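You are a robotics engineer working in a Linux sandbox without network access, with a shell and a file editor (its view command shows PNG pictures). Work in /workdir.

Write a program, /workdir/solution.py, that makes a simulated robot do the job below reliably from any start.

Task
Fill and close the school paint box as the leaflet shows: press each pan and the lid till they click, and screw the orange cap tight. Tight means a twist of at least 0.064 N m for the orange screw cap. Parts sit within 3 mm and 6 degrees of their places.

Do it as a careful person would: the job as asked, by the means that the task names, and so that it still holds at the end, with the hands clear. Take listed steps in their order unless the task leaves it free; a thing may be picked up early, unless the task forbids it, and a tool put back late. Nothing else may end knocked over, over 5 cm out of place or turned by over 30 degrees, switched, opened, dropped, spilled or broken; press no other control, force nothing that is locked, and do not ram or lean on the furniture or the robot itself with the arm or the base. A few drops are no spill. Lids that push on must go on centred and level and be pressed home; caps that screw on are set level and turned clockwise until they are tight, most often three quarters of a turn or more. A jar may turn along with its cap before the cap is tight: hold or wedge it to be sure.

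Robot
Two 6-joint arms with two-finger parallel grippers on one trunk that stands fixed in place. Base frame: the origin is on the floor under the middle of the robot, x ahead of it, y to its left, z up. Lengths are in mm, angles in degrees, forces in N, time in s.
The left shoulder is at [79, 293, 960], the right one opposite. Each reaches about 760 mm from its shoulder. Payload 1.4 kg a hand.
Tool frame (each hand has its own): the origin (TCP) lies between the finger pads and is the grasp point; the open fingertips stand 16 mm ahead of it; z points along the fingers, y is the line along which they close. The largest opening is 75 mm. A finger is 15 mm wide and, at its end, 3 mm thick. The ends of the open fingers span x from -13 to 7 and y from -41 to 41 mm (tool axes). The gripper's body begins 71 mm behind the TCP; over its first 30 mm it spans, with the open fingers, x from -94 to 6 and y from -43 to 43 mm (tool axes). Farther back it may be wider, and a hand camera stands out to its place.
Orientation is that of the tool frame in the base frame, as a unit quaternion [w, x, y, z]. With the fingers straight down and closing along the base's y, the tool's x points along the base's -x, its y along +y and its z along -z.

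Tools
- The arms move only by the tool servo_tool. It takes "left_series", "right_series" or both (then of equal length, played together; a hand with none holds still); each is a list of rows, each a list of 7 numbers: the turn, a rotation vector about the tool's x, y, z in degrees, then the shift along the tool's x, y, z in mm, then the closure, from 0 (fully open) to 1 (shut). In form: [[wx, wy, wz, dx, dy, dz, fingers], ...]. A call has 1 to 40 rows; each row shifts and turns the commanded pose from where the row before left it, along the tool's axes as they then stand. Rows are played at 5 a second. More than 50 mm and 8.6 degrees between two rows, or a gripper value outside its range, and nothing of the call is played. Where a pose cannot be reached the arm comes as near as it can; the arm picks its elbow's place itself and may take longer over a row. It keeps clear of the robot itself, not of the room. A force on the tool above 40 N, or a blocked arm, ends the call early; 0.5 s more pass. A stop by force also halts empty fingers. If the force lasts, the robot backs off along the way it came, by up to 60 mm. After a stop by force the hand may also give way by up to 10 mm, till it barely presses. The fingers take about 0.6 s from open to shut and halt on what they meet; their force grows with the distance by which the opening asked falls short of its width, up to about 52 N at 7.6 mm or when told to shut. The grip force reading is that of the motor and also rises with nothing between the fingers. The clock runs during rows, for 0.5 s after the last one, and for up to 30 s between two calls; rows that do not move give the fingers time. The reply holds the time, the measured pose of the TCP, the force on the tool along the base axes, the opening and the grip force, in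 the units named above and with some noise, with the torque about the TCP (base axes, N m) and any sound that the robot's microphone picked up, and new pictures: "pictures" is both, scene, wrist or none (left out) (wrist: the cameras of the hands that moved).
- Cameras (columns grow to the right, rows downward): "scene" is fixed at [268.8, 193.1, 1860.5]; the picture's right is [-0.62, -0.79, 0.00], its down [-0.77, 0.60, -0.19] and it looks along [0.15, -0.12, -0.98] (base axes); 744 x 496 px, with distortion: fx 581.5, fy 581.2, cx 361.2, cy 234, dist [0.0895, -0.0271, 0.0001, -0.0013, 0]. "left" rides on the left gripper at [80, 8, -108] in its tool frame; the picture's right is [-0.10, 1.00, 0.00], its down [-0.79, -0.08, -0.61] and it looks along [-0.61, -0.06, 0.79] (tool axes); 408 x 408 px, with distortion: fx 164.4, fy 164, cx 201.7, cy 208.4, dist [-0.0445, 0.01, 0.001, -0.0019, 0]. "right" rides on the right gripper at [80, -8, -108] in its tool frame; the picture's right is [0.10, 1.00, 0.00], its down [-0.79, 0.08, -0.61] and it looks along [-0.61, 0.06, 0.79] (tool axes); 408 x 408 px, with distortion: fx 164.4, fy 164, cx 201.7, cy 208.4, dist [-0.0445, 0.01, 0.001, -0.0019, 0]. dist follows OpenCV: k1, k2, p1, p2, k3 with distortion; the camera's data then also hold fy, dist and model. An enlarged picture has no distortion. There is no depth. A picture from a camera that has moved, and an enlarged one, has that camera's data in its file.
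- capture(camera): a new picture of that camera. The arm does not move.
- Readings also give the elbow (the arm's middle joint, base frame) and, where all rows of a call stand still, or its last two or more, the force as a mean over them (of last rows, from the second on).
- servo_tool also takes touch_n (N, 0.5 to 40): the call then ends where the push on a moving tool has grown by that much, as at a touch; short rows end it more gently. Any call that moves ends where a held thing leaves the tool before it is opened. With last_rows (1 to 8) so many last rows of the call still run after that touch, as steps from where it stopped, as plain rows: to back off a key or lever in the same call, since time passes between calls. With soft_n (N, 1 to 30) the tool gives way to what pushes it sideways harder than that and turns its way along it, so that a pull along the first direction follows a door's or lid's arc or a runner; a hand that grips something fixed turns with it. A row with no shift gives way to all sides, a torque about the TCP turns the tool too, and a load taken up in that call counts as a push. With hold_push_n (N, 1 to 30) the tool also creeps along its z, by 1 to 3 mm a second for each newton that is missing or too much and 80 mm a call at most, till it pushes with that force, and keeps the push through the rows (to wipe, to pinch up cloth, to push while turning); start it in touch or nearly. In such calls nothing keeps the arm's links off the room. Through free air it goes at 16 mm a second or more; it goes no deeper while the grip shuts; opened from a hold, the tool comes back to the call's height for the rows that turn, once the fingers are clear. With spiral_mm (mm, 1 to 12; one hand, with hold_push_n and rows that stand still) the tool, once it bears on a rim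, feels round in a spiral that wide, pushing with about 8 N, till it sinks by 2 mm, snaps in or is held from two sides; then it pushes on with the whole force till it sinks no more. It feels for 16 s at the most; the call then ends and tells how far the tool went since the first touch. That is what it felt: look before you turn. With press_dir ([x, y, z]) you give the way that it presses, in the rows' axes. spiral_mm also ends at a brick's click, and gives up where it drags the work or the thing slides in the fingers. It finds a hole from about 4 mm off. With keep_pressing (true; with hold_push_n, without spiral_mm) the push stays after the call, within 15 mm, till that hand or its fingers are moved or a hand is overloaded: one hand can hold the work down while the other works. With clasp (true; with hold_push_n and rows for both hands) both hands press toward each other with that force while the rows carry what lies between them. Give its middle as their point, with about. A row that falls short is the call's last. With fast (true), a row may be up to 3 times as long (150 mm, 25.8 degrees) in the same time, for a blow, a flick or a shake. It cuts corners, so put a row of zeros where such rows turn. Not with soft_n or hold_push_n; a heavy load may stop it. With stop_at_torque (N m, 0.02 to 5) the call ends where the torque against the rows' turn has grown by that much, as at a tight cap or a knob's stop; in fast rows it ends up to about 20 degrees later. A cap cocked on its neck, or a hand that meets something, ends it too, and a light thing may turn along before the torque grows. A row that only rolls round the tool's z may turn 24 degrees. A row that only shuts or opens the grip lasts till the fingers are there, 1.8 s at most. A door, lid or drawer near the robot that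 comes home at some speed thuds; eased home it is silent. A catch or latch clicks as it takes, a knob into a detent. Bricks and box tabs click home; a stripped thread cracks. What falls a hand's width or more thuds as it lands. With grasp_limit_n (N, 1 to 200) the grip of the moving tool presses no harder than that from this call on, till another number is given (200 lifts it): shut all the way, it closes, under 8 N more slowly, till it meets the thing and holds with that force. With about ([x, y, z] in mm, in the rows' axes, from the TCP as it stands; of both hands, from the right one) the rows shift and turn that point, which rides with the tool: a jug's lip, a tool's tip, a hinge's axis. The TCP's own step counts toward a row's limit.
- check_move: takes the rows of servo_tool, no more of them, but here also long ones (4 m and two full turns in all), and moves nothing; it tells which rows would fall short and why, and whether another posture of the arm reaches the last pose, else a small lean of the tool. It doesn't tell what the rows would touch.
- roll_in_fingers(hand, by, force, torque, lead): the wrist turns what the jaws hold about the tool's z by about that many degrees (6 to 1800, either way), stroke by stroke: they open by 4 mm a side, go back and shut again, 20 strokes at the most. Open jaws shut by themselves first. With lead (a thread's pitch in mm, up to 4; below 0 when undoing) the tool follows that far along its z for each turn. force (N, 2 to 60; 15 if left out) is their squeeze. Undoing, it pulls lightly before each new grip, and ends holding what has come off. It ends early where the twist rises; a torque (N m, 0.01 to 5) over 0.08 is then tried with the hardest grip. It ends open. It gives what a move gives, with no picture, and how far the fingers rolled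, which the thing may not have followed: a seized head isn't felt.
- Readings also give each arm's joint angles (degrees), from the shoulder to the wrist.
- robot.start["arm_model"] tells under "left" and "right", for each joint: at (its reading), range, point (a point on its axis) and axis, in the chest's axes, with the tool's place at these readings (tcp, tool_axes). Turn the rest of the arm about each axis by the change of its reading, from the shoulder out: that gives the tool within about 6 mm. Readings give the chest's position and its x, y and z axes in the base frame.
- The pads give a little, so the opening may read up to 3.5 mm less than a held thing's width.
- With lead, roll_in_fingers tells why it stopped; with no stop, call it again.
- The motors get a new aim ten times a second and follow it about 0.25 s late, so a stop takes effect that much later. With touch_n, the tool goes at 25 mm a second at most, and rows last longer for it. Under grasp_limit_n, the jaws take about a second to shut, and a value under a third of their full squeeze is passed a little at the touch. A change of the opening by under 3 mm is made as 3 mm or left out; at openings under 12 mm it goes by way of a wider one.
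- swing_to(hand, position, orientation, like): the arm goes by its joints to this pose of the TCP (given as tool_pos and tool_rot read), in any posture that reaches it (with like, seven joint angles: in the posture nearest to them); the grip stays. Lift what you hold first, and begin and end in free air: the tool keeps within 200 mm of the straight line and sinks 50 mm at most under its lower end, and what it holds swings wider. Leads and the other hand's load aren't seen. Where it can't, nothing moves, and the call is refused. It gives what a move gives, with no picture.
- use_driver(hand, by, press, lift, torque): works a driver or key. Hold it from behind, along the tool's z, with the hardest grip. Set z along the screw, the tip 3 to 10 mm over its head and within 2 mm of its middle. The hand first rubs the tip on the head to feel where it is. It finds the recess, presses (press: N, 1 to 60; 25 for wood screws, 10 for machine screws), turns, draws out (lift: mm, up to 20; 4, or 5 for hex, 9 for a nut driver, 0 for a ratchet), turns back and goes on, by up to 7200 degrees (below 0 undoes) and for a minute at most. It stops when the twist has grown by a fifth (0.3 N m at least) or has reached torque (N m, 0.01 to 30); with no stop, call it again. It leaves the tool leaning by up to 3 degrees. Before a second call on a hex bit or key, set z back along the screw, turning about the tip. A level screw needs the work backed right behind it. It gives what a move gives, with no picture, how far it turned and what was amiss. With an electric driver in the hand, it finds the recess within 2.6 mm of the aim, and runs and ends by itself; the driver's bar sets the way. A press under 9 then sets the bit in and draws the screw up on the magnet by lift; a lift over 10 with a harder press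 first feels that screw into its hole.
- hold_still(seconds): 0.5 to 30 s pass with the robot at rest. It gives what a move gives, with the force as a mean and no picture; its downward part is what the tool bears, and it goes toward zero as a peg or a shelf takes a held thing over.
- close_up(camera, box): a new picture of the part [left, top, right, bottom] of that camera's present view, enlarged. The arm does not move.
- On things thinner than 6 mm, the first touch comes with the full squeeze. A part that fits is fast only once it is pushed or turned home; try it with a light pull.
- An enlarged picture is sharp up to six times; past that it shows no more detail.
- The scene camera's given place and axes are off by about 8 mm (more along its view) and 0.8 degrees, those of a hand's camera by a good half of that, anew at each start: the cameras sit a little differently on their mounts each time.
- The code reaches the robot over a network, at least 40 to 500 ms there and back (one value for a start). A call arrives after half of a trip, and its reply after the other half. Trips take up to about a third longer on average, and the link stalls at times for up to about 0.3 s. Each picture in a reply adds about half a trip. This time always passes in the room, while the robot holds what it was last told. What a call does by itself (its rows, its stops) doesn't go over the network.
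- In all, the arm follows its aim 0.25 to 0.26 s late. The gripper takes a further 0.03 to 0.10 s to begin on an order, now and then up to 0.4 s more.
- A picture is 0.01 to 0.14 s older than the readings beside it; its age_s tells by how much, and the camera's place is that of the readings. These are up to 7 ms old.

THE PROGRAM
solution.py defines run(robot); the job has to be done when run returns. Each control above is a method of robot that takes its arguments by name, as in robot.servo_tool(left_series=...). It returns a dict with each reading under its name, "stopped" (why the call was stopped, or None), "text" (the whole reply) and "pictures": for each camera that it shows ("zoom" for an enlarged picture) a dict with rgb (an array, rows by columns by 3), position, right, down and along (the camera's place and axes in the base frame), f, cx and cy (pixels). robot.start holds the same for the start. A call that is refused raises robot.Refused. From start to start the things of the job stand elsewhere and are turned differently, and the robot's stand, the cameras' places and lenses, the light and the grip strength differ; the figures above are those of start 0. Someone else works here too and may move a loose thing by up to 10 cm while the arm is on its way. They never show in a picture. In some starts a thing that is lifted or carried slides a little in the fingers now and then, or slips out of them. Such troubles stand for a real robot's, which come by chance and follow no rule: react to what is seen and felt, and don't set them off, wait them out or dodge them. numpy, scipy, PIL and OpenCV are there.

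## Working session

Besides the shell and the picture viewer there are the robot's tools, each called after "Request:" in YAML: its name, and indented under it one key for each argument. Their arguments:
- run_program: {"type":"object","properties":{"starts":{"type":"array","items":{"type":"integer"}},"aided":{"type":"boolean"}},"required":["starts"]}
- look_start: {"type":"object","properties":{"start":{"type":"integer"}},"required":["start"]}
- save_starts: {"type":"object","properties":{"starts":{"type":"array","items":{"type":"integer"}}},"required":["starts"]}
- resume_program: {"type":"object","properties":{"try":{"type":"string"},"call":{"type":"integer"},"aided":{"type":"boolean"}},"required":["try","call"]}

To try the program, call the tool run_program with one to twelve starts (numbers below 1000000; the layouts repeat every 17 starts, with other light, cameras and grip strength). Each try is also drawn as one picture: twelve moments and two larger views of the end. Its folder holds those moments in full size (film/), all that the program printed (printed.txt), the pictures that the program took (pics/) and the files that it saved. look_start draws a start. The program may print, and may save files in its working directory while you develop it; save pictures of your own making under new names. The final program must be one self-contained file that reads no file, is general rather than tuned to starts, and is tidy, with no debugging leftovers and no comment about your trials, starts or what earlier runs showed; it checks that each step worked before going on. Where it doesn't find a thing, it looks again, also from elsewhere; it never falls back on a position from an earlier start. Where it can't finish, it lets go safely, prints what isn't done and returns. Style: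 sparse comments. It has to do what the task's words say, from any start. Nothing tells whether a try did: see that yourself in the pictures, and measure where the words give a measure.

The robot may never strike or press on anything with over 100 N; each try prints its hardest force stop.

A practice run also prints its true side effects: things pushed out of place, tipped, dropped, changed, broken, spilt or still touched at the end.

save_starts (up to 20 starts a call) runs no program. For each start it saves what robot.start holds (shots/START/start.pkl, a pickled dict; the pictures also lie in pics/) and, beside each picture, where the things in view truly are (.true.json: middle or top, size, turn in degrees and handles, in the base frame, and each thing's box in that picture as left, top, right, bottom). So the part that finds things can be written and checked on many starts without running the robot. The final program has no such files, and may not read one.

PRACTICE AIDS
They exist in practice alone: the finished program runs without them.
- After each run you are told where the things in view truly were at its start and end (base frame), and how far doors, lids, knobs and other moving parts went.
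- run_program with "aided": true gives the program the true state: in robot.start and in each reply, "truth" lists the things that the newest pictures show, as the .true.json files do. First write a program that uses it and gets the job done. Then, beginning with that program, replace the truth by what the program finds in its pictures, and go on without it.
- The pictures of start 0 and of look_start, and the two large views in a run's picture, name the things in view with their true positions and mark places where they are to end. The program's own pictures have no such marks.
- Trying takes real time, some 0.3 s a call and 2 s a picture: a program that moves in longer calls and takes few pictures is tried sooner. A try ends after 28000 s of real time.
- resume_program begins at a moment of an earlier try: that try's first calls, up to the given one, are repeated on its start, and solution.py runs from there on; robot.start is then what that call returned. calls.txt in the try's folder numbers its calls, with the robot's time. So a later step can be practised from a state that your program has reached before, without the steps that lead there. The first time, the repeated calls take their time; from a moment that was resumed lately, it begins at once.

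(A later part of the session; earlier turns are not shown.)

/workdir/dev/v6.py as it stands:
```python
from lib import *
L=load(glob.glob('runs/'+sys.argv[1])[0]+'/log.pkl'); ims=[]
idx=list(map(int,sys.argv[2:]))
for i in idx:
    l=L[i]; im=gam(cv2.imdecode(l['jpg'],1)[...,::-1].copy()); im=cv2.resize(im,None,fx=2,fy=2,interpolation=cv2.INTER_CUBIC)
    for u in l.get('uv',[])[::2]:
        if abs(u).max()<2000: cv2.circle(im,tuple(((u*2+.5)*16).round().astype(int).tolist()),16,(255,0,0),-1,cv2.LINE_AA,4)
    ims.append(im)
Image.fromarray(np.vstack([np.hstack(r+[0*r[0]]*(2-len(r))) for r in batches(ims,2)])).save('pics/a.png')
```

```bash
cd /workdir; cat src/40_shapes.py; cat dev/dbg.py
```

```text
# ---------------------------------------------------------------- the parts' shapes

class Solid:
    """A convex piece with rounded edges. Each edge point lies between two faces, with normals a and b."""

    sign, creased, vivid = 0, True, False

    def outline(self, eye):
        """The fields of Edges, and which of them are in sight, for eyes of shape (..., 3)."""
        sight = unit(eye[..., None, :] - self.base)
        a, b = (sight * self.a).sum(-1), (sight * self.b).sum(-1)
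        ridge = unit(self.a + self.b)
        rim = a * b < 0
        out = unit(np.cross(self.along, sight))
        out *= np.sign((out * ridge).sum(-1, keepdims=True) + 1e-9)
        radius = np.broadcast_to(self.radius, len(self.base))
        points = self.base + radius[:, None] * np.where(rim[..., None], out, ridge)
        blur = np.where(rim, 0.12, 0.12 + 0.25 * radius)
        crease = (np.minimum(a, b) > 0.3) & self.creased
        sign = np.where(rim & self.vivid, 3, self.sign)
        return points, np.broadcast_to(self.along, points.shape), out, sign, blur, rim | crease

    def hull(self):
        return self.base + self.a * np.max(self.radius) + self.b * np.max(self.radius)

    def crossing(self, eye, way, axes):
        first, last = ((self.centre + side * (self.half - 0.3) - eye)[..., axes] / way[..., axes] for side in (-1, 1))
        return np.minimum(first, last).max(-1), np.maximum(first, last).min(-1)


class Block(Solid):
    def __init__(self, size, radius, height=0.0, step=2.5, vivid=False):
        self.half, self.radius, self.centre, self.vivid = np.divide(size, 2), radius, height * Z, vivid
        rows = []
        for i, sa, sb in itertools.product(range(3), (-1, 1), (-1, 1)):
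            along, a, b = np.roll(np.eye(3), -i, 0) * [[1], [sa], [sb]]
            n = round(2 * (self.half[i] - radius) / step)
            rows += [(self.centre + (a + b + along * (2 * k + 1 - n) / n) * (self.half - radius), along, a, b)
                     for k in range(n)]
        self.base, self.along, self.a, self.b = np.swapaxes(rows, 0, 1)

    def faces(self):
        """For each way to pinch it: the closing axis, the width, and the half size of the face that the pads meet."""
        return [(axis, 2 * self.half[axis], self.half - 0.5 * np.max(self.radius)) for axis in range(3)]

    def hull(self):
        return self.centre + corners(-self.half, self.half)

    def hides(self, eye, points):
        enter, leave = self.crossing(eye, points - eye + 1e-9, [0, 1, 2])
        return (enter < leave) & (enter < 1)


class Drum(Solid):
    def __init__(self, width, length, radius, height=0.0, step=2.5, vivid=False):
        self.half, self.radius, self.centre, self.vivid = np.array([width, width, length]) / 2, radius, height * Z, vivid
        n = round(np.pi * width / step)
        self.a = np.tile(rot(Z, np.arange(n) * 2 * np.pi / n) @ X, (2, 1))
        self.b = np.repeat([Z, -Z], n, 0)
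        self.base, self.along = self.centre + (self.a + self.b) * (self.half - radius), np.cross(Z, self.a)
        n = round(length / step)
        self.levels = np.tile((2 * np.arange(n) + 1 - n) / n * (length / 2 - radius), 2)

    def faces(self):
        return [(0, 2 * self.half[0], np.array([9, 2, self.half[2] - 0.5]))]

    def outline(self, eye):
        toward = unit(eye * (1, 1, 0))[..., None, :]
        lean = np.minimum(self.half[0] / norm(eye[..., :2]), 1)[..., None, None]
        sides = np.repeat([-1, 1], len(self.levels) // 2)[:, None]
        out = lean * toward + np.sqrt(1 - lean ** 2) * sides * np.cross(Z, toward)
        points = self.centre + out * self.half[0] + self.levels[:, None] * Z
        steep = np.broadcast_to((norm(unit(eye)[..., :2]) > 0.3)[..., None], points.shape[:-1])
        flanks = points, np.broadcast_to(Z, points.shape), out, np.full(steep.shape, 3 * self.vivid), np.full(steep.shape, 0.25), steep
        return [np.concatenate(pair, eye.ndim - 1) for pair in zip(super().outline(eye), flanks)]

    def hides(self, eye, points):
        way = points - eye + 1e-9
        enter, leave = self.crossing(eye, way, [2])
        square = (way[..., :2] ** 2).sum(-1)
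        nearest = -(eye * way)[..., :2].sum(-1) / square
        depth = ((self.half[0] - 0.3) ** 2 - ((eye + nearest[..., None] * way)[..., :2] ** 2).sum(-1)) / square
        chord = np.sqrt(np.maximum(depth, 0))
        enter, leave = np.maximum(enter, nearest - chord), np.minimum(leave, nearest + chord)
        return (enter < leave) & (enter < 1)


class Lathe:
    """A slender piece turned about z, given as rows of height and radius. It is painted between its first two marks."""

    def __init__(self, profile, marks, step=2.5):
        self.heights, self.radii = np.transpose(profile)
        self.levels = np.tile(np.arange(self.heights[0] + 1, self.heights[-1], step), 2)
        self.marks, self.centre = np.repeat(marks, 3), 0 * Z

    def faces(self):
        return [(0, 2 * self.radii.max(), np.array([9, 1.5, 14]))]

    def hull(self):
        half = np.array([self.radii.max(), self.radii.max(), self.heights[-1]])
        return corners(-half, half)

    def outline(self, eye):
        toward = unit(eye * (1, 1, 0))[..., None, :]
        flank = np.repeat([-1, 1], len(self.levels) // 2)[:, None] * np.cross(Z, toward)
        ring = unit(toward + np.resize([-0.6, 0, 0.6], len(self.marks))[:, None] * np.cross(Z, toward))
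        out, levels = np.concatenate([flank, ring], -2), np.r_[self.levels, self.marks]
        points = out * np.interp(levels, self.heights, self.radii)[:, None] + levels[:, None] * Z
        along = np.concatenate([0 * flank + Z, np.cross(Z, ring)], -2)
        out = np.concatenate([flank, 0 * ring + np.outer(np.sign(self.marks), Z)], -2)
        seen = norm(unit(eye[..., None, :] - points)[..., :2]) > 0.3
        sign = np.broadcast_to(3 * (levels <= self.marks[3]), seen.shape)
        return points, along, out, sign, np.full(seen.shape, 0.2), seen

    def hides(self, eye, points):
        way = points - eye + 1e-9
        nearest = -(eye * way)[..., :2].sum(-1) / (way[..., :2] ** 2).sum(-1)
        spot = eye + nearest[..., None] * way
        return (nearest < 1) & (norm(spot[..., :2]) < np.interp(spot[..., 2], self.heights, self.radii, 0, 0))


class Shell(Block):
    """A block of clear, bluish plastic: only its rim shows, and it hides nothing."""

    sign, creased = 2, False

    def hides(self, eye, points):
        return np.zeros(points.shape[:-1], bool)


class Mouth:
    """The rim of a round opening in a face that looks up (side 1) or down (-1)."""

    def __init__(self, width, height, side, step=2.5):
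        n = round(np.pi * width / step)
        self.out, self.side = rot(Z, np.arange(n) * 2 * np.pi / n) @ X, side
        self.points = height * Z + self.out * width / 2

    def outline(self, eye):
        seen = unit(eye[..., None, :] - self.points)[..., 2] * self.side > 0.25
        points, along, out = (np.broadcast_to(v, seen.shape + (3,)) for v in (self.points, np.cross(Z, self.out), self.out))
        return points, along, out, np.full(seen.shape, -1), np.full(seen.shape, 0.15), seen

    @staticmethod
    def hides(eye, points):
        return np.zeros(points.shape[:-1], bool)


class Shape:
    """A part made of pieces, about the middle of its size. The turns leave it the same.

    It is held by its first piece, which the grip makes narrower by the share squash.
    Of its edges, the share clarity can be expected to show in a picture.
    """

    def __init__(self, name, size, pieces, turns, squash=0.0, clarity=1.0):
        self.name, self.half, self.pieces, self.turns = name, np.divide(size, 2), pieces, np.array(turns)
        self.squash, self.clarity = squash, clarity
        self.corners = corners(-self.half, self.half)
        self.rim = np.concatenate([np.linspace(a, b, int(norm(a - b) / 15) + 2) for a, b in itertools.combinations(self.corners, 2)
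                                   if np.sum(a != b) == 1])
        self.solids = [piece for piece in pieces if not isinstance(piece, Mouth)]
        self.hulls = [piece.hull() for piece in self.solids]

    def outline(self, eye):
        parts = []
        for piece in self.pieces:
            *fields, seen = piece.outline(eye)
            for other in self.pieces:
                if other is not piece:
                    seen = seen & ~other.hides(eye[..., None, :], fields[0])
            parts.append((*fields, seen))
        return [np.concatenate(field, eye.ndim - 1) for field in zip(*parts)]

    def edges(self, view, place):
        *fields, seen = self.outline((view.eye - place[:3, 3]) @ place[:3, :3])
        return Edges(*fields)[seen]

    def hides(self, place, eye, points):
        start, ends = (eye - place[:3, 3]) @ place[:3, :3], (points - place[:3, 3]) @ place[:3, :3]
        return np.any([piece.hides(start, ends) for piece in self.pieces], 0)


class Pan(Shape):
    """A white body with a cake of paint on top. The rim around the cake is brighter than what borders on it."""

    def __init__(self):
        body, cake = Block((22, 32, 13.5), 1.2, -0.75), Block((19.6, 29.6, 1.5), 0.7, 6.75)
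        upper, foot = body.a[:, 2] + body.b[:, 2] > 0, cake.a[:, 2] + cake.b[:, 2] < 0
        body.sign, body.creased, cake.creased = upper * 1, ~upper, False
        cake.base[foot] += (cake.a + cake.b)[foot] * cake.radius
        cake.radius = cake.radius * ~foot
        super().__init__("pan", (22, 32, 15), [body, cake], spins(2))

    def outline(self, eye):
        points, along, out, sign, blur, seen = super().outline(eye)
        body, eye = self.pieces[0], eye[..., None, :]
        beside = points + 0.6 * out
        on_rim = body.hides(eye, eye + 2 * (beside - eye)) & (np.arange(seen.shape[-1]) >= len(body.base))
        return points, along, out, np.where(on_rim, -1, sign), blur, seen


def spins(n):
    return list(rot(Z, np.arange(n) * 2 * np.pi / n))


ANY_WAY_UP = spins(2) + [turn @ rot(X, np.pi) for turn in spins(2)]
PAN = Pan()
WELL = Shape("well", (34, 34, 25.3), [Block((34, 34, 18), 3, -3.65), Drum(24, 7.3, 0.3, 9), Mouth(21.3, 12.65, 1)], spins(4))
DABBER = Shape("dabber", (36, 26, 18), [Block((36, 26, 18), 2.8, vivid=True)], ANY_WAY_UP, 0.17)
ERASER = Shape("eraser", (40, 18, 15), [Block((40, 18, 15), 2, vivid=True)], ANY_WAY_UP, 0.03)
CAP = Shape("cap", (31.7, 31.7, 12), [Drum(31.7, 12, 1.4, vivid=True)], spins(24))
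BRUSH = Shape("brush", (9, 9, 152), [Lathe(((-76, 2.7), (-60, 3.5), (-40, 4.3), (34, 4.3), (45, 3.8), (56, 3.5), (62, 4.1),
                                             (66, 3.5), (71, 2.5), (76, 0.6)), (-76, 34, 56))], spins(24))
LID = Shape("lid", (150, 240, 35.4), [Block((12, 60, 14), 2, 24.7), Shell((149.8, 239.8, 35.4), 0.3, 0, 4)], spins(2), clarity=0.64)
import pickle,time,inspect as _insp,traceback
np.set_printoptions(precision=1,suppress=True,linewidth=200)
LOG=[]; OUT=open('trace.txt','w',buffering=1); JOB=[None]; CALLS=[0]; BRIEF=[]
def dg(s): return np.r_[s[:3],s[3:]/DEG]
def now(): return max(a.reply['time'] for a in JOB[0].bench.arms) if JOB[0] else 0
def P(*a): print(f'[{now():.0f}|{len(LOG)-1}]',*a,file=OUT)
def B(*a): P('**',*a); BRIEF.append((f'[{now():.0f}] '+' '.join(map(str,a)))[:700 if 'Error' in str(a) else 110])
def tl(T): return round(np.arccos(np.clip(-T[2,2],-1,1))/DEG)
def wrap(owner,name,before=None,after=None):
    f=getattr(owner,name) if not isinstance(owner,dict) else owner[name]
    def g(*a,**k):
        if before: before(*a,**k)
        r=f(*a,**k)
        if after: after(r,*a,**k)
        return r
    if isinstance(owner,dict): owner[name]=g
    else: setattr(owner,name,g)
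def callers():
    f=_insp.currentframe(); o=[]
    while f:
        if f.f_code.co_name not in('g','callers','<lambda>','_look','_play','_sb'): o.append(f.f_code.co_name)
        f=f.f_back
    return o
def _v(r,self,pic,cam): self.jpg=cv2.imencode('.jpg',pic['rgb'][...,::-1],[1,95,cv2.IMWRITE_JPEG_SAMPLING_FACTOR,cv2.IMWRITE_JPEG_SAMPLING_FACTOR_444])[1]
wrap(View,'__init__',after=_v)
def _look(v,self,*a,**k):
    v.log=dict(tag='<'.join(callers()[:2]),jpg=v.jpg,bgr=True,f=v.f,centre=v.centre,cam=v.cam,tool=v.tool,opening=v.opening,hand=self.hand,q=v.q,time=self.reply['time'],truth=self.truth); LOG.append(v.log)
wrap(Arm,'look',after=_look)
def _track(f,shape,v,place,*a,**k):
    if 'check_hold' in v.log['tag']: P('   slid?',round(f.share,2),f.count,dg(gap(place,f.pose))); return
    v.log.update(uv=v.pixels(shape.edges(v,f.pose).placed(f.pose).points)[0].astype('f4'),share=f.share,shape=shape.name,start=place,pose=f.pose,fcam=v.cam)
    P('   track',v.log['tag'],round(f.share,2),f.count,dg(gap(place,f.pose)),'open',v.opening)
wrap(globals(),'track',after=_track)
def _ch0(s,part,*a): part.was=part.hold
def _ch(r,s,part,*a):
    v=s.views[-1]; m=unhidden(part.shape,s.bench.terrain(),True); f=Fit(m,[v],part.hold,sigmas(.001,.001),(.7,))
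    v.log.update(uv=v.pixels(m(v,part.hold).placed(part.hold).points)[0].astype('f4'),share=f.share,shape=part.shape.name,start=part.was,pose=part.hold,first=part.first_hold,fcam=v.cam)
    P('   hold',v.log['tag'][11:],round(f.share,2),f.count,len(s.views),dg(gap(part.was,part.hold)),'open',v.opening)
wrap(Job,'check_hold',before=_ch0,after=_ch)
TRUTH={}
def _listen(r,s,reply):
    for t in reply.get('truth') or []: TRUTH[t['name']]=t
    s.truth=reply.get('truth')
wrap(Arm,'listen',after=_listen)
def _box(ok,self,v,edges,learn=True):
    v.log.update(uv=v.pixels(edges.points)[0].astype('f4'),share=v.fit.share,ok=ok,learn=learn,fcam=v.cam,info=v.fit.info)
    P('   box',self.hand[0],ok,round(v.fit.share,2),v.fit.count,dg(gap(np.eye(4),v.fit.pose)))
wrap(Arm,'find_box',after=_box)
def _seat(f,shape,terrain,views,place):
    for v in views: v.log.update(uv=v.pixels(unhidden(shape,terrain)(v,f.pose).placed(f.pose).points)[0].astype('f4'),share=f.share,shape=shape.name,start=place,pose=f.pose,fcam=v.cam)
    P('   seat',shape.name,len(views),round(f.share,2),f.count,dg(gap(place,f.pose)))
wrap(globals(),'seat_fit',after=_seat)
wrap(Bench,'look_in_box',after=lambda r,s,part:P('  in_box',r,part.spot,part.pose[2,:3]*100))
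wrap(Job,'poke',before=lambda s,part,step:B(' poke',step.name))
def _id(r,views,point):
    for k,v in enumerate(views):
        v.log.update(spot=point)
        if r: T=r[1].seen_by(v,k); v.log.update(uv=v.pixels(r[0].edges(v,T).placed(T).points)[0].astype('f4'),share=r[1].share,shape=r[0].name,pose=r[1].pose)
    P('  identify',point,r and (r[0].name,round(r[1].share,2),r[1].pose[:3,3],180-tl(r[1].pose)))
wrap(globals(),'identify',after=_id)
def _note(r,self,reply):
    ex=[l[:170] for l in reply['text'].split('\n') if l and not l.startswith(('time','left_','right_','chest','left joints','right joints'))]
    if JOB[0] and (reply.get('stopped') or any('heard' in e or 'reach' in e for e in ex)): (P if all('snap' in e or 'torque' in e or ('blocked' in e and 'press' in callers()) or 'stops so far' in e for e in ex) else B)('  !!',self.hand,callers()[2:5],ex)
wrap(Arm,'note',after=_note)
def FM(a): return np.array(a.reply[a.hand+'_wrist_force']),np.array(a.reply[a.hand+'_moment'])*100
wrap(Job,'__init__',after=lambda r,s,robot:JOB.__setitem__(0,s))
STEP=[0]
wrap(Job,'fit_in',before=lambda s,step,*a:(STEP.__setitem__(0,step.name),P('=====',step.name,'cpu',round(time.process_time()),MEM())))
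wrap(Plan,'first_grasp',after=lambda r,s,place,*a:P('plan',r.arm.hand,'at',place[:3,3],'w',r.width,'tilt',tl(r.place@r.grasp),'cost',round(r.cost,1),'g',r.grasp[:3,3],'askew',round(norm(log(r.hold@r.grasp))/DEG),'margin',round(r.arm.room(r.place@r.grasp)[1])))
wrap(Job,'take',after=lambda r,s,part,*a:B('replan') if not r else P(' taken',part.holder.opening,'paint',part.paints and (np.median(part.paints,0)*100).round()))
wrap(Job,'bring',before=lambda s,part,place:P(' bring',callers()[0],place[:3,3],'tilt',tl(place@inv(part.hold)),'up',place[2,:3]))
wrap(Job,'insert',after=lambda r,s,part,plan,step,goal:(P if r else B)(' inserted',step.name,r,dg(gap(goal,part.pose))))
def _off(r,s,part,place,*a,**k):
    LOG[-1].update(part=moved(place,-r),hold=part.hold,vtool=LOG[-1].get('fcam',LOG[-1]['cam'])@inv(part.holder.cal.mount()),step=STEP[0]); P('  offset',callers()[1],dg(r),'F',FM(part.holder)[0])
wrap(Job,'offset',after=_off)
wrap(Arm,'press',after=lambda r,a,*x:P('  pressed clicks',sum(a.clicks),*FM(a)))
wrap(Arm,'let_go',before=lambda a,o,*x:P('  let_go',o,*FM(a),'at',a.tool[:3,3],'yaw',round(np.arctan2(-a.tool[0,1],a.tool[1,1])/DEG),'w',a.opening))
wrap(Bench,'look_again',before=lambda s,part:P(' look_again',part.shape.name,part.spot))
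wrap(Bench,'scan',before=lambda s,pts,*a:P(' scan',len(pts),[x.name for x in s.missing()]))
wrap(Job,'stroke_for',after=lambda r,s,cap,*a:P(' stroke',r[0].hand,len(r[1]),tl(r[1][0]),r[1][0][:3,3]))
wrap(Job,'turn_cap',after=lambda r,s,a,*x:P('  turned',r,a.opening,*FM(a)))
def _sb(self,*a): Exception.__init__(self,*a); B('SETBACK',STEP[0],str(a[0])[:60],*callers()[1:4])
Setback.__init__=_sb
def save(**kw): pickle.dump(LOG,open('log.pkl','wb'))
_co=Job.carry_out
def _co2(s):
    try: _co(s)
    except (Failure,Setback): raise
    except Exception: B(traceback.format_exc()[-700:]); raise
Job.carry_out=_co2
_run=run
def run(robot):
    try: _run(robot)
    except Exception: B(traceback.format_exc()[-700:])
    finally:
        save(); print('\n'.join(BRIEF[:8])); print('done',len(JOB[0].done),'cpu',round(time.process_time()),'clicks',sum(JOB[0].bench.clicks),'mem',MEM())
def _sv(r,b):
    if not hasattr(b,'dumped'):
        b.dumped=1; pickle.dump(dict(parts=[(p.shape.name,p.pose,p.paints) for p in b.parts],cal=[(a.cal.box,a.cal.seat,a.cal.values) for a in b.arms]),open('parts.pkl','wb'))
wrap(Bench,'survey',after=_sv)
```

```bash
cd /workdir; tail -20 runs/036_start177/trace.txt | cut -c1-200; cat runs/036_start177/printed.txt | tail; python dev/v6.py 036_start177 62 63; cat dev/p3.py; ls runs/ | grep -E 'start(7|24|58|75|92)$'
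```

```text
[91|24]    box l True 0.98 713 [-1.  -1.4 -0.6 -0.1  0.1 -0.2]
[94|26]    box l True 0.98 548 [-0.2 -0.1 -0.4 -0.   0.1  0.1]
[102|28]    box r True 0.98 538 [-1.4  0.5 -0.7 -0.1  0.   0.2]
[106|30]    box r True 0.99 484 [-0.7  0.7 -0.1 -0.  -0.   0.1]
[140|39]   identify [-127.5 -438.8    5. ] ('pan', 0.72, array([-127.6, -438.8,    0.5]), 90)
[150|41]   identify [ -15. -400.    5.] ('pan', 0.97, array([ -14.7, -399.1,    8.7]), 0)
[157|43]   identify [ -63.8 -362.5    5. ] ('pan', 0.96, array([ -63. , -362.8,    8.7]), 1)
[163|45]   identify [-183.8 -357.5    5. ] ('pan', 0.79, array([-184.6, -354.4,   -4. ]), 1)
[172|47]   identify [  38.8 -345.     5. ] ('pan', 0.95, array([  38.8, -345.2,    9. ]), 0)
[178|49]   identify [ -43.8 -301.2    5. ] ('pan', 0.93, array([ -42.2, -304.8,    9.1]), 0)
[184|51]   identify [-152.5 -300.     5. ] ('pan', 0.95, array([-151.2, -300.6,    8.7]), 0)
[191|53]   identify [  70.  -298.8    5. ] ('pan', 0.87, array([  69.2, -301.1,    7.6]), 0)
[197|55]   identify [  16.2 -288.8    5. ] ('pan', 0.89, array([  17.6, -292.1,    8.5]), 0)
[204|57]   identify [ -58.8 -215.     5. ] ('pan', 0.93, array([ -58.4, -216.2,    8.9]), 0)
[210|59]   identify [-137.5 -208.8    5. ] ('pan', 0.97, array([-137. , -211.2,    8.5]), 0)
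[216|61]   identify [  21.2 -197.5    5. ] ('pan', 0.89, array([  21.2, -199.3,    8.1]), 0)
[228|63]   identify [125.  -27.5   5. ] ('cap', 0.82, array([137.2, -31.6,  -4. ]), 42)
[238|65]   identify [-180.   178.8    5. ] ('well', 0.85, array([-175.3,  176.1,    6.7]), 25)
[245|67]   identify [  6.2 183.8   5. ] ('dabber', 0.91, array([  7.4, 183.9,   8.8]), 2)
[255|69]   identify [-133.8  410.     5. ] ('eraser', 0.91, array([-133.6,  409.5,    8.9]), 178)
Stopped: no hand can take the cap to its place. Not done: white pan, yellow pan, orange pan, red pan, pink pan, purple pan, blue pan, teal pan, green pan, brown pan, grey pan, black pan, water well, cap, brush, eraser, dabber, lid

done 0 cpu 30 clicks 0 mem [185, 169]
from lib import *
np.set_printoptions(precision=1,suppress=True,linewidth=220)
cv2.setNumThreads(1)
SH={s.shape.name:s.shape for s in STEPS}
class FakeArm(Arm):
    def __init__(s,hand,box,seat,values): s.hand=hand; s.cal=Calibration(hand,box,seat); s.cal.values=values
def tilt(T): return round(np.arccos(-T[2,2])/DEG)
def setup(run):
    d=load(f'runs/{run}/parts.pkl'); arms=[FakeArm(h,*c) for h,c in zip(HANDS,d['cal'])]
    b=Bench.__new__(Bench); b.arms=arms; b.parts=[]; b.fixed=furniture(arms[0].cal.box)
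    for n,T,paints in d['parts']: p=Part(SH[n],T); p.paints=paints; b.parts.append(p)
    return b
if __name__=='__main__':
  b=setup(sys.argv[1])
  for s in STEPS:
    p=b.part_for(s)
    if s.name.startswith(sys.argv[2]): break
    p.pose,p.home=s.goal,True
  sh=p.shape; plan=Plan(b.arms,b.terrain(p),sh,s.goal,Terrain()); G=plan.grasps; ter=plan.roomy
  print(p.pose,b.arms[0].cal.box[:3,3],[a.cal.values[6:12]/DEG for a in b.arms])
  print('finish',np.isfinite(plan.finish).sum(1),'onward',np.isfinite(plan.onward).sum(1),len(plan.spots))
  tools=((p.pose@pose(sh.turns))[:,None]@G.tools).reshape(-1,4,4); w=np.tile(G.widths,len(sh.turns)); on=np.tile(np.minimum(plan.finish,plan.onward),len(sh.turns))
  for j,a in enumerate(b.arms):
    m=a.room(tools)[1]; ok=(m>-12)&(tools[:,2,2]<-.4); R={}
    for k in np.where(ok)[0]:
        hp=np.r_[hand_points(w[k]),hand_points(w[k]+7)]; pts=apply(tools[k],hp); c=pts[:,2]-ter.at(pts); key=(tilt(tools[k]),round(np.arctan2(-tools[k][0,1],tools[k][1,1])/DEG))
        if key not in R or min(c.min(),m[k])>min(R[key][:2]): R[key]=(round(c.min(),1),round(m[k]),hp[c.argmin()].round().tolist(),pts[c.argmin()].round().tolist(),round(on[j,k],1),(a.room(tools[k])[0]/DEG).round())
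    for k,r in sorted(R.items(),key=lambda x:-min(x[1][:2]))[:6]: print(a.hand,k,*r)
020_start7
025_start24
027_start58
028_start75
030_start92
```

View /workdir/pics/a.png

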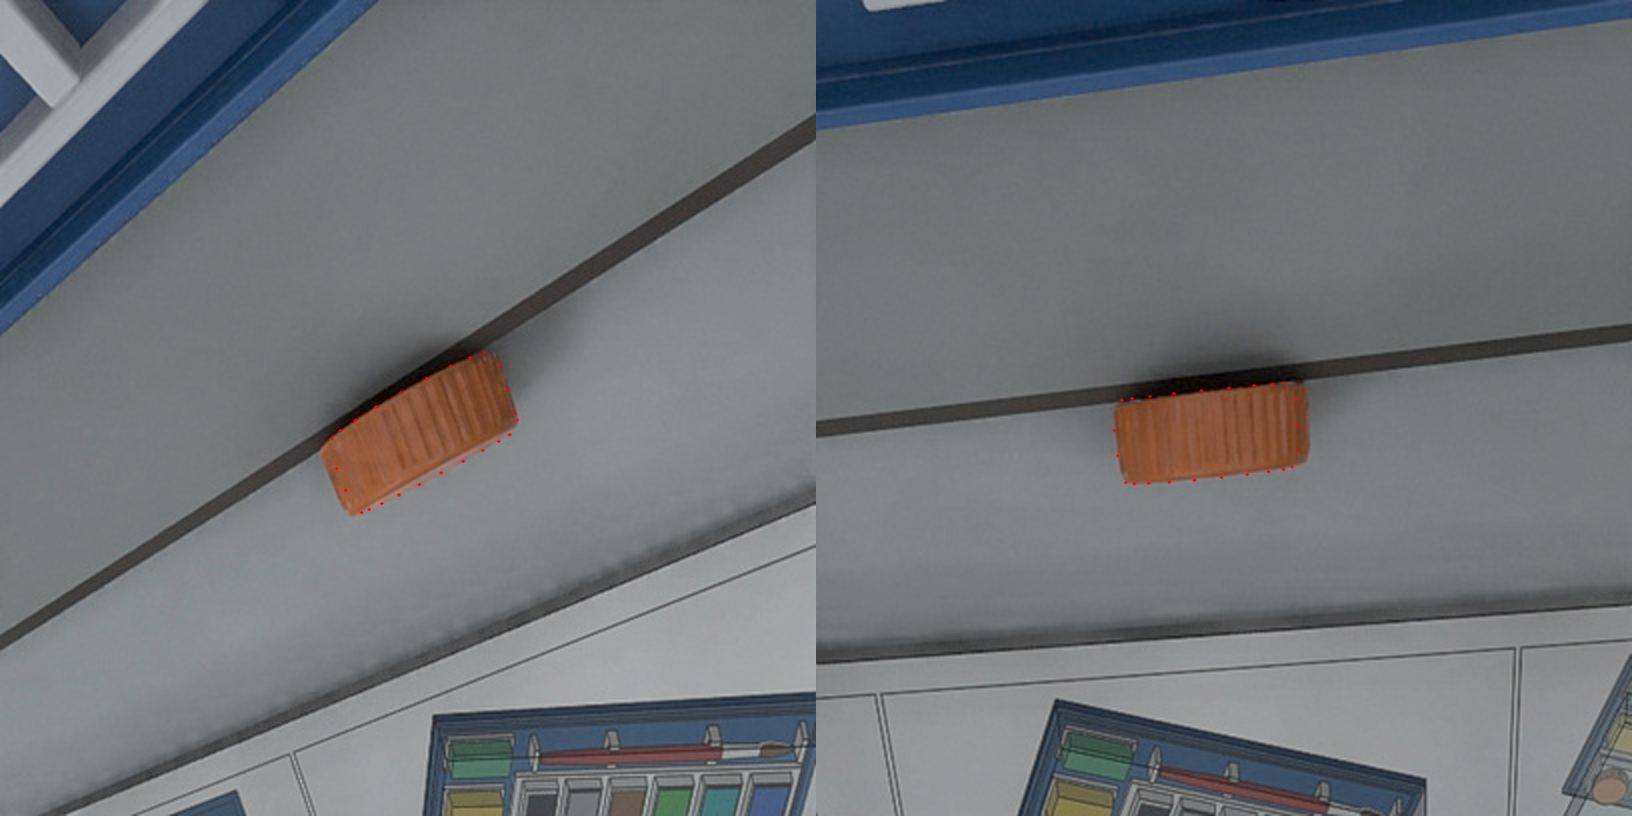

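```bash
cd /workdir; for r in 020_start7 025_start24 027_start58 028_start75 030_start92; do echo $r; grep "'cap'," runs/$r/trace.txt | grep identify | head -2; grep -m3 -A0 '^.*plan ' runs/$r/trace.txt | cut -c1-150; done; grep -h "identify.*'cap'" runs/03[016]*/trace.txt | cut -c1-140 | head -50; ls runs/036_start177 runs/036_start177/film
```

```text
020_start7
025_start24
[212|63]   identify [126.2 -26.2   5. ] ('cap', 0.77, array([128.9, -27.6,   3.1]), 44)
[237|69] plan right at [-127.9 -438.    -0.2] w 32.0 tilt 37 cost 8.5 g [-9.1  0.   8.9]
--
[280|75] plan left at [-103.9   57.8    8.9] w 22.0 tilt 7 cost 8.0 g [ 0.   0.  13.4]
--
[305|83] plan left at [-116.2  116.7    9.3] w 32.0 tilt 15 cost 4.3 g [ 3.   0.  17.5]
027_start58
[237|63]   identify [125.  -26.2   5. ] ('cap', 0.69, array([134. , -31. ,  -0.8]), 42)
[263|69] plan right at [-128.5 -438.     0.5] w 32.0 tilt 37 cost 8.5 g [-9.1 -0.   8.9] askew 0 margin 41
--
[311|75] plan left at [-125.7   49.7    8.9] w 22.0 tilt 17 cost 3.7 g [ 0.   3.  17.5] askew 0 margin 49
--
[372|92] plan right at [ -63.8 -362.5    8.1] w 22.0 tilt 0 cost 8.4 g [ 0.   0.  13.4] askew 0 margin 36
028_start75
[198|63]   identify [125.  -27.5   5. ] ('cap', 0.6, array([133.8, -30.9,  -1.3]), 42)
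[538|152]   identify [133.8 -30.9   6. ] ('cap', 0.66, array([132. , -31.7,   0.6]), 42)
[222|69] plan right at [-128.8 -438.3   -0.1] w 32.0 tilt 37 cost 8.4 g [-9.1 -0.   8.9] askew 0 margin 41
--
[273|77] plan left at [-135.8   45.     9.2] w 22.0 tilt 15 cost 3.2 g [ 0.   3.  17.5] askew 0 margin 49
--
[303|88] plan right at [ -64.1 -362.8    8.3] w 22.0 tilt 0 cost 8.4 g [ 0.   0.  13.4] askew 0 margin 35
030_start92
[218|63]   identify [125.  -27.5   5. ] ('cap', 0.69, array([132.1, -30.8,  -0.1]), 43)
[1410|335]   identify [ -46. -200.    6.] ('cap', 0.99, array([ -50.8, -195.9,    5.4]), 1)
[242|69] plan right at [-128.4 -438.5   -0.4] w 32.0 tilt 37 cost 8.5 g [-9.1  0.   8.9] askew 0 margin 41
--
[297|77] plan left at [-131.8  -25.1    9.7] w 22.0 tilt 16 cost 3.2 g [ 0.   3.  17.5] askew 0 margin 48
--
[322|85] plan left at [-124.7  -74.8    9.2] w 32.0 tilt 15 cost 4.4 g [ 3.  -0.  17.5] askew 0 margin 24
[194|63]   identify [-115.   141.2    5. ] ('cap', 0.96, array([-115.7,  138.7,    5.9]), 0)
[208|63]   identify [-171.2  -68.8    5. ] ('cap', 0.86, array([-171.4,  -70.2,   -0.3]), 23)
[214|63]   identify [-132.5  -48.8    5. ] ('cap', 0.95, array([-132.7,  -49.8,    7.7]), 1)
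[214|65]   identify [-137.5   56.2    5. ] ('cap', 0.98, array([-137.9,   58. ,    5.4]), 2)
[246|63]   identify [-125.  -65.    5.] ('cap', 0.97, array([-125.2,  -65.2,    5.6]), 1)
[207|65]   identify [-33.8 211.2   5. ] ('cap', 0.98, array([-34.8, 211. ,   5.3]), 1)
[209|63]   identify [-145.   271.2    5. ] ('cap', 0.97, array([-145.5,  272.2,    6.5]), 0)
[262|65]   identify [-146.2  118.8    5. ] ('cap', 0.97, array([-145.1,  121.1,    5.7]), 1)
[226|63]   identify [-126.2    0.     5. ] ('cap', 0.94, array([-126.6,   -2.6,    7.4]), 1)
[218|63]   identify [125.  -27.5   5. ] ('cap', 0.69, array([132.1, -30.8,  -0.1]), 43)
[1410|335]   identify [ -46. -200.    6.] ('cap', 0.99, array([ -50.8, -195.9,    5.4]), 1)
[200|63]   identify [-145.   45.    5.] ('cap', 0.94, array([-144.6,   47. ,    5.9]), 1)
[282|66]   identify [-145.  110.    5.] ('cap', 0.98, array([-145.1,  111.1,    5.5]), 1)
[245|63]   identify [-143.8  111.2    5. ] ('cap', 0.98, array([-144.4,  110.4,    5.5]), 0)
[211|63]   identify [-171.2  -68.8    5. ] ('cap', 0.83, array([-171.7,  -70.6,   -0. ]), 24)
[1204|326]   identify [-171.7  -70.6    6. ] ('cap', 0.86, array([-172. ,  -70.2,    0.6]), 28)
[1235|332]   identify [-173.3  -69.9    6. ] ('cap', 0.88, array([-172.4,  -87.2,   -7.3]), 2)
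[214|63]   identify [-132.5  -48.8    5. ] ('cap', 0.95, array([-132.4,  -50. ,    6. ]), 0)
[1415|366]   identify [-132.4  -50.     6. ] ('cap', 0.88, array([-137.1,  -51.7,    5.9]), 3)
[207|65]   identify [-138.8   56.2    5. ] ('cap', 0.98, array([-138. ,   57.9,    5.7]), 1)
[246|63]   identify [-126.2  -65.     5. ] ('cap', 0.97, array([-125.4,  -65. ,    5.9]), 0)
[266|89]   identify [-117.5   -3.8    5. ] ('cap', 0.99, array([-119.4,    0.6,    5.5]), 0)
[211|63]   identify [-173.8  -73.8    5. ] ('cap', 0.93, array([-175.1,  -73.3,   -3.9]), 0)
[206|65]   identify [-148.8  113.8    5. ] ('cap', 0.97, array([-148.8,  113.7,    5.2]), 1)
[208|65]   identify [-33.8 211.2   5. ] ('cap', 0.98, array([-35.1, 210.9,   5.2]), 1)
[216|65]   identify [-148.8  292.5    5. ] ('cap', 0.99, array([-148.8,  293.5,    5.7]), 1)
[196|63]   identify [-126.2  -63.8    5. ] ('cap', 0.99, array([-124.7,  -64.8,    5.9]), 1)
[202|63]   identify [-145.   45.    5.] ('cap', 0.96, array([-144.8,   46.9,    5.9]), 1)
[217|63]   identify [-115.  140.    5.] ('cap', 0.95, array([-115.8,  138.8,    5.8]), 1)
[208|63]   identify [-171.2  -68.8    5. ] ('cap', 0.96, array([-171.8,  -70.1,    0. ]), 22)
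[196|63]   identify [-133.8  -47.5    5. ] ('cap', 0.96, array([-132.3,  -50.2,    5.9]), 0)
[235|65]   identify [-137.5   56.2    5. ] ('cap', 0.98, array([-138.6,   56.9,    5.3]), 1)
[216|63]   identify [-173.8  -73.8    5. ] ('cap', 0.95, array([-175.8,  -73.5,   -3.1]), 1)
[228|63]   identify [125.  -27.5   5. ] ('cap', 0.82, array([137.2, -31.6,  -4. ]), 42)
[223|63]   identify [-152.5   61.2    5. ] ('cap', 0.99, array([-152.3,   62.2,    5.5]), 1)
[216|63]   identify [-143.8   46.2    5. ] ('cap', 0.96, array([-144.9,   47.2,    5.7]), 1)
[250|65]   identify [-145.   271.2    5. ] ('cap', 0.99, array([-145. ,  274. ,    6.2]), 1)
[281|65]   identify [-146.2  118.8    5. ] ('cap', 0.98, array([-145.6,  121.4,    5.6]), 1)
[219|63]   identify [-143.8  111.2    5. ] ('cap', 0.99, array([-144.8,  111. ,    5.6]), 0)
[211|63]   identify [-126.2    0.     5. ] ('cap', 0.96, array([-125.7,   -2.1,    5.2]), 1)
runs/036_start177:
calls.txt
film
film.png
log.pkl
parts.pkl
pics
printed.txt
solution.py
trace.txt

runs/036_start177/film:
00_0s.png
01_18s.png
02_38s.png
03_57s.png
04_78s.png
05_99s.png
06_112s.png
07_133s.png
08_160s.png
09_191s.png
10_228s.png
11_266s.pnggrep: runs/020_start7/trace.txt: No such file or directory
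grep: runs/020_start7/trace.txt: No such file or directory
```

```bash
cd /workdir; cat src/45_search.py src/46_spot.py
```

```text
# ---------------------------------------------------------------- finding a part's pose

def turned_up(ups, step):
    """Orientations that bring each of these directions of a part to the top, at every yaw."""
    axis = np.cross(ups, Z) + 1e-6 * X
    upright = Rotation.from_rotvec(unit(axis) * np.arccos(np.clip(ups[:, 2:], -1, 1))).as_matrix()
    return (rot(Z, np.arange(0, 360, step) * DEG)[:, None] @ upright).reshape(-1, 3, 3)


def sphere(n):
    k = np.arange(n) + 0.5
    z = 1 - 2 * k / n
    return np.c_[np.sqrt(1 - z * z) * np.cos(2.39996 * k), np.sqrt(1 - z * z) * np.sin(2.39996 * k), z]


def angle_between(a, b, turns):
    """The least angle from orientations a to b, for a part that these turns leave unchanged."""
    trace = np.einsum("...ij,kij->...k", a, b @ turns)
    return np.arccos(np.clip((trace.max(-1) - 1) / 2, -1, 1))


def distinct(orientations, turns, apart, most=None):
    kept, left = [], np.arange(len(orientations))
    while len(left) and len(kept) != most:
        kept.append(left[0])
        left = left[angle_between(orientations[left], orientations[left[0]], turns) > apart]
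    return np.array(kept)


class Patch:
    """How clearly edges of each direction show in a view around a point, as seen straight along the ray to it."""

    CELL, SIZE, WAYS = 0.75, 124, 8

    def __init__(self, view, point):
        self.eye, self.point = view.eye, point
        self.ahead, self.distance = unit(point - view.eye), norm(point - view.eye)
        first = unit(np.cross(view.cam[:3, 1], self.ahead))
        self.axes = np.array([first, np.cross(self.ahead, first)])
        half = self.CELL * self.SIZE / 2
        uv = view.pixels(point + grid((-half, -half), (half, half), 0, self.CELL)[..., :2] @ self.axes)[0]
        blur = max(0.35 * self.CELL * view.f / self.distance, 0.1)
        rgb = view.sample(cv2.GaussianBlur(view.rgb, (0, 0), blur), uv)
        self.seen = cv2.erode((view.sample(view.clear, uv) > 0.99).astype(np.float32), np.ones((3, 3)))
        slopes = np.gradient(rgb, axis=(0, 1))
        whole = np.sqrt((slopes[0] ** 2 + slopes[1] ** 2).sum(-1)) + 1e-6
        floor = 3 * np.median(whole[self.seen > 0]) if self.seen.any() else 1
        self.maps = []
        for angle in np.arange(self.WAYS) * np.pi / self.WAYS:
            across = norm(np.cos(angle) * slopes[0] + np.sin(angle) * slopes[1])
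            clear = (across ** 2 / (across ** 2 + floor ** 2) * (across / whole) ** 8).astype(np.float32)
            clear = cv2.GaussianBlur(cv2.dilate(clear, np.ones((3, 3))), (0, 0), 1)
            self.maps.append((clear - 0.3) * self.seen)
        self.maps = np.array(self.maps).ravel()

    def scan(self, sketch, orientations, reach):
        """For each orientation the best score within reach, and the sideways shift that gives it."""
        return [np.concatenate(each) for each in zip(*(self.match(sketch, some, reach) for some in batches(orientations, 300)))]

    def match(self, sketch, orientations, reach):
        points, along, _, _, _, seen = sketch.outline((self.eye - self.point) @ orientations)
        frames = np.swapaxes(orientations, 1, 2) @ np.c_[self.axes.T, self.ahead]
        order = np.argsort(~seen, 1, kind="stable")[:, :seen.sum(1).max()]
        points, along = (np.take_along_axis(v, order[..., None], 1) @ frames for v in (points, along))
        seen = np.take_along_axis(seen, order, 1) * norm(along[..., :2])
        cells = points[..., :2] / (1 + points[..., 2:] / self.distance) / self.CELL + self.SIZE / 2
        ways = np.round(np.arctan2(along[..., 0], -along[..., 1]) / np.pi * self.WAYS).astype(int) % self.WAYS
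        steps = np.arange(-(reach // 1.5), reach // 1.5 + 1).astype(int) * 2
        shifts = np.array([s for s in itertools.product(steps, steps) if norm(s) * self.CELL <= reach])
        index = (ways * self.SIZE ** 2 + cells.round() @ (self.SIZE, 1)).astype(np.int32)
        weights = seen.astype(np.float32)
        scores = np.array([(self.maps.take(index + s, mode="clip") * weights).sum(1) for s in shifts @ (self.SIZE, 1)])
        return scores.max(0), shifts[scores.argmax(0)] * self.CELL @ self.axes


@functools.cache
def orientations_of(sketch):
    """All ways in which a part can lie, and a factor that favours the flat ones."""
    flat = turned_up(np.r_[np.eye(3), -np.eye(3)], 7.5)
    every = np.r_[flat, turned_up(sphere(230), 360 / 27)]
    kept = distinct(every, sketch.turns, 5 * DEG)
    return every[kept], 1 + 0.08 * (kept < len(flat))


SKETCHES = {shape: Shape(shape.name, 2 * shape.half, pieces, turns) for shape, pieces, turns in (
    (PAN, [Block((21.5, 31.5, 14.2), 1, 0, 4.5)], ANY_WAY_UP),
    (WELL, [Block((34, 34, 18), 3.9, -3.65, 5), Drum(24, 7.3, 0.3, 9, 5), Mouth(21.3, 12.65, 1, 5)], spins(4)),
    (DABBER, [Block((36, 26, 18), 2.8, 0, 4.5)], ANY_WAY_UP),
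    (ERASER, [Block((40, 18, 15), 2, 0, 4.5)], ANY_WAY_UP),
    (CAP, [Drum(31.7, 12, 1.4, 0, 4)], spins(24) + [turn @ rot(X, np.pi) for turn in spins(24)]))}


def search(shape, views, patches, reach=9.0):
    """The best fit of a shape that lies any way up near the patches' point."""
    sketch = SKETCHES[shape]
    ways, favour = orientations_of(sketch)
    scores, shifts = map(np.array, zip(*(patch.scan(sketch, ways, reach) for patch in patches)))
    order, fits = np.argsort(-scores.sum(0) * favour), []
    axes = np.array([patch.axes for patch in patches])
    for k in order[distinct(ways[order], sketch.turns, 20 * DEG, 5)]:
        seen = np.einsum("vij,vj->vi", axes, shifts[:, k])
        shift = np.linalg.lstsq(np.r_[axes.reshape(-1, 3), 0.15 * np.eye(3)], np.r_[seen.ravel(), 0, 0, 0])[0]
        rest = np.array([(s - a.T @ a @ shift) @ v.cam[:3, :2] for s, a, v in zip(shifts[:, k], axes, views)])
        for flip in (np.eye(3), rot(X, np.pi))[:1 + (shape is PAN)]:
            fits.append(Fit(shape.edges, views, pose(ways[k] @ flip, patches[0].point + shift), sigmas(5, 10),
                            (2.5, 1.5, 1, 0.7), slack=1.5, shifts=rest))
    return max(fits, key=lambda fit: fit.merit)


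def unhidden(shape, terrain, held=False):
    """A model that gives those edges of a shape that the terrain does not hide. A held one is posed in tool axes."""
    def model(view, place):
        edges, closing = shape.edges(view, place), place[1, :3]
        edges.points = edges.points - held * shape.squash * np.outer(edges.points @ closing, closing)
        points, eye = apply(view.frame @ place, edges.points), apply(view.frame, [view.eye])
        path = points[:, None] + unit(eye - points)[:, None] * np.arange(2, 75, 3)[:, None]
        return edges[terrain.clearance(path) > 0]
    return model


def seat_fit(shape, terrain, views, place):
    """How well a part shows right at a place, going only by those of its edges whose look is known."""
    def model(view, _):
        edges = unhidden(shape, terrain)(view, place)
        return edges[edges.sign != 0]
    return Fit(model, views, place, sigmas((0.7, 0.7, 1.2), 1.2), (3, 2, 1.5, 1, 0.7))


def track(shape, view, place, spread, axis, model, reach=12):
    """Finds a part near where it was, when it may have shifted, and turned a little about an axis."""
    reaches = (4, 3, 2, 1, 0.7) if shape in SKETCHES else (9, 6, 4, 3, 2, 1)
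    fits = [Fit(model, [view], place, spread, reaches)]
    if fits[0].share < 0.85:
        if shape in SKETCHES:
            ways = rot(axis, np.arange(-24, 25, 6) * DEG) @ place[:3, :3]
            scores, shifts = Patch(view, place[:3, 3]).scan(SKETCHES[shape], ways, reach)
            starts = [pose(ways[k], place[:3, 3] + shifts[k]) for k in np.argsort(-scores)[:2]]
        else:
            starts = [moved(place, (0, 0, 0, *axis * angle * DEG)) for angle in (-18, -12, -6, 6, 12, 18)]
            starts += [moved(place, way * reach * 0.7) for way in spins(6) @ view.cam[:3, 0]]
        fits += [Fit(model, [view], start, 2 * spread, reaches, place) for start in starts]
    return max(fits, key=lambda fit: fit.merit)


def enclosed_spots(view, middle, reach, cell=1.25):
    """Points near the middle that edges surround as they would a small part, each with a score up to 1."""
    points = grid(middle[:2] - reach, middle[:2] + reach, 5, cell)
    rgb, seen = top_view(view, points)
    seen = ndimage.binary_erosion(seen, iterations=4)
    if not seen.any():
        return []
    slopes = np.gradient(cv2.GaussianBlur(np.log(rgb + 12), (0, 0), 0.8), axis=(0, 1))
    whole = np.sqrt((slopes[0] ** 2 + slopes[1] ** 2).sum(-1)) + 1e-9
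    floor, sides = max(4 * np.quantile(whole[seen], 0.4), 0.025), []
    for angle in np.arange(16) * np.pi / 8:
        way = np.array([np.cos(angle), np.sin(angle)])
        across = norm(way[0] * slopes[0] + way[1] * slopes[1])
        clear = (across ** 2 / (across ** 2 + floor ** 2) * (across / whole) ** 2 * seen).astype(np.float32)
        ray = np.zeros((41, 41), np.uint8)
        ray[tuple((20 + np.outer(np.arange(5, 24) / cell, way)).round().astype(int).T)] = 1
        sides.append(cv2.dilate(clear, ray, borderValue=0))
    score = cv2.GaussianBlur(np.sort(sides, 0)[:6].mean(0), (0, 0), 4 / cell)
    peaks = (score == ndimage.maximum_filter(score, 25)) & (score > 0.12)
    return list(zip(score[peaks], points[peaks]))


def streak(view, middle, reach, channel, height):
    """The longest slender patch of strong red (channel 0), or of blue (2) beside the box: its length and its pose."""
    points = grid(middle[:2] - reach, middle[:2] + reach, height, 1.0)
    rgb, seen = top_view(view, points)
    if not seen.any():
        return 0, None
    rgb = rgb / np.median(rgb[seen] / rgb[seen].mean(-1, keepdims=True), 0)
    rival = rgb[..., 1:].max(-1) if channel == 0 else rgb[..., 0]
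    ground = view.on_plane(view.pixels(points)[0], 5)
    beside = (abs(ground[..., :2]) > BOX_HALF + 6).any(-1) | (channel == 0)
    strong = seen & (rgb[..., channel] > 1.5 * rival + 4) & beside & ((points[..., 0] < 140) | (abs(points[..., 1]) > 280))
    labels, count = ndimage.label(ndimage.binary_opening(strong, iterations=2))
    best = 0, None
    for k in range(1, count + 1):
        spots = points[labels == k]
        spread, axes = np.linalg.eigh(np.cov(spots[:, :2].T))
        width, length = np.sqrt(12 * spread)
        if length > max(2.4 * width, 45, best[0]) and width < 28:
            best = length, pose(rot(Z, np.arctan2(axes[1, 1], axes[0, 1])), spots.mean(0))
    return best


def cake_line(view, place):
    """How deep the dark line is that a cake on this pan's top would draw inside the rim, as a share of the brightness."""
    depths = []
    for out, along in ((X, Y), (-X, Y), (Y, X), (-Y, X)):
        points = 6 * Z + np.linspace(-0.7, 0.7, 40)[:, None] * along * PAN.half + out * PAN.half
        rgb, seen = top_view(view, apply(place, points + np.arange(-4.5, 0.1, 0.15)[:, None, None] * out))
        if seen.all():
            level = rgb.mean((1, 2))
            brim = np.minimum(np.maximum.accumulate(level), np.maximum.accumulate(level[::-1])[::-1])
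            depths.append((brim - level).max() / level.max())
    return max(depths, default=0.0)


# For the two long parts: the colour channel and height of their streak, and their likely poses in its frame.
STREAKS = {BRUSH: (0, 14.0, [pose(rot(Y, way * np.pi / 2), (21 * way, 0, -2)) for way in (1, -1)]),
           LID: (2, 45.0, [pose(rot(Z, np.pi / 2) @ rot(X, lean * DEG), (0, 0, -28)) for lean in (0, -3, 3)])}


def fit_long(shape, views, point):
    channel, height, poses = STREAKS[shape]
    places = [streak(view, point, 110, channel, height)[1] for view in views]
    fits = [Fit(shape.edges, views, place @ way, sigmas(8, 4), (10, 8, 6, 4, 3, 2, 1.2), slack=1.5)
            for place in places if place is not None for way in poses]
    return max(fits, key=lambda fit: fit.merit, default=None)


HUES = {DABBER: (1.0, 0.82, 0.2), ERASER: (0.22, 0.62, 0.4), CAP: (1.0, 0.45, 0.18)}
PAINTS = {"white": (0.89, 0.88, 0.89), "yellow": (0.9, 0.73, 0.2), "orange": (0.86, 0.43, 0.2),
          "red": (0.72, 0.21, 0.21), "pink": (0.91, 0.53, 0.68), "purple": (0.43, 0.26, 0.59),
          "blue": (0.19, 0.32, 0.67), "teal": (0.14, 0.53, 0.57), "green": (0.24, 0.54, 0.26),
          "brown": (0.41, 0.28, 0.21), "grey": (0.52, 0.53, 0.57), "black": (0.22, 0.22, 0.24)}


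def paint_distance(a, b):
    """How unlike two colours are. Brightness counts for little, as a shadow may lie on one of them."""
    a, b = np.maximum(a, 0.01), np.maximum(b, 0.01)
    return np.hypot(norm(a / a.sum() - b / b.sum()), 0.2 * np.log(a.sum() / b.sum()))


def shows_hue(view, point, hue):
    rgb, seen = top_view(view, grid(point[:2] - 15, point[:2] + 15, point[2], 1.0))
    rgb = rgb[seen] / surroundings(view, point)
    chroma = rgb / (rgb.sum(-1, keepdims=True) + 1e-3) - 1 / 3
    return np.sum((norm(chroma) > 0.08) & (unit(chroma) @ unit(hue - np.mean(hue)) > 0.95)) > 60


def paint_seen(view, place):
    """The colour of a pan's cake, with its white rim as 1, or None if the view does not show it."""
    colour = face_colour(view, place, PAN)
    rim, seen = top_view(view, apply(place, Edges.rectangle(6 * Z, (21, 31), 0, 1.0).points)[None])
    if colour is None or seen.mean() < 0.5:
        return None
    grey = surroundings(view, place[:3, 3])
    return colour / grey * grey.mean() / np.quantile(rim[seen].mean(-1), 0.87)


def identify(views, point):
    """The small part that lies at the point, as its shape and fit, or None."""
    patches, fits = [Patch(view, point) for view in views], {}
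    for reach, shape in itertools.product((9, 18), SKETCHES):
        if shape not in HUES or any(shows_hue(view, point, HUES[shape]) for view in views):
            fit = search(shape, views, patches, reach)
            fits[shape] = max(fit, fits.get(shape, fit), key=lambda f: f.merit)
        found = max(fits, key=lambda s: fits[s].merit)
        if fits[found].share > (0.65 if shape is CAP else 0.85):
            break
    fit = fits[found]
    if fit.share < 0.6:
        return None
    if found in (PAN, CAP) and is_flipped(found, views, fit):
        fit = Fit(found.edges, views, fit.pose @ pose(rot(X, np.pi)), sigmas(5, 10), (2.5, 1.5, 1, 0.7),
                  slack=1.5, shifts=fit.shifts)
    return found, fit


def face_colour(view, place, shape):
    """The colour in the middle of a part's top, or None if the view does not show it."""
    top = apply(place, grid(-0.5 * shape.half, 0.5 * shape.half, shape.half[2], 1.0))
    rgb, seen = top_view(view, top)
    if seen.mean() > 0.5 and unit(view.eye - place[:3, 3]) @ place[:3, 2] > 0.3:
        return np.median(rgb[seen], 0)
    return None


def is_flipped(shape, views, fit):
    """Whether top and bottom are mistaken for each other: a pan's top has its cake, and a cap is dark inside."""
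    votes = []
    for (k, view), side in itertools.product(enumerate(views), (1, -1)):
        place = fit.seen_by(view, k) @ pose(rot(X, (side < 0) * np.pi))
        colour = face_colour(view, place, shape)
        if colour is None:
            continue
        around = surroundings(view, place[:3, 3])
        if shape is CAP:
            votes.append(side if colour[0] > 0.45 * around[0] else -side)
        elif np.ptp(colour / around) > 0.25 * (colour / around).max():
            votes.append(3 * side)
        else:
            votes.append(side * np.clip(cake_line(view, place) / 0.02 - 1, -1, 3))
    return sum(votes) < 0 if votes else shape is CAP and fit.pose[2, 2] < 0


def surroundings(view, point):
    """The colour of the grey ground around a part."""
    ring = rot(Z, np.arange(60) * 6 * DEG) @ X * np.array([24, 28, 32])[:, None, None]
    rgb, seen = top_view(view, ring + point)
    return np.median(rgb[seen], 0) + 1 if seen.any() else np.full(3, 128.0)
```

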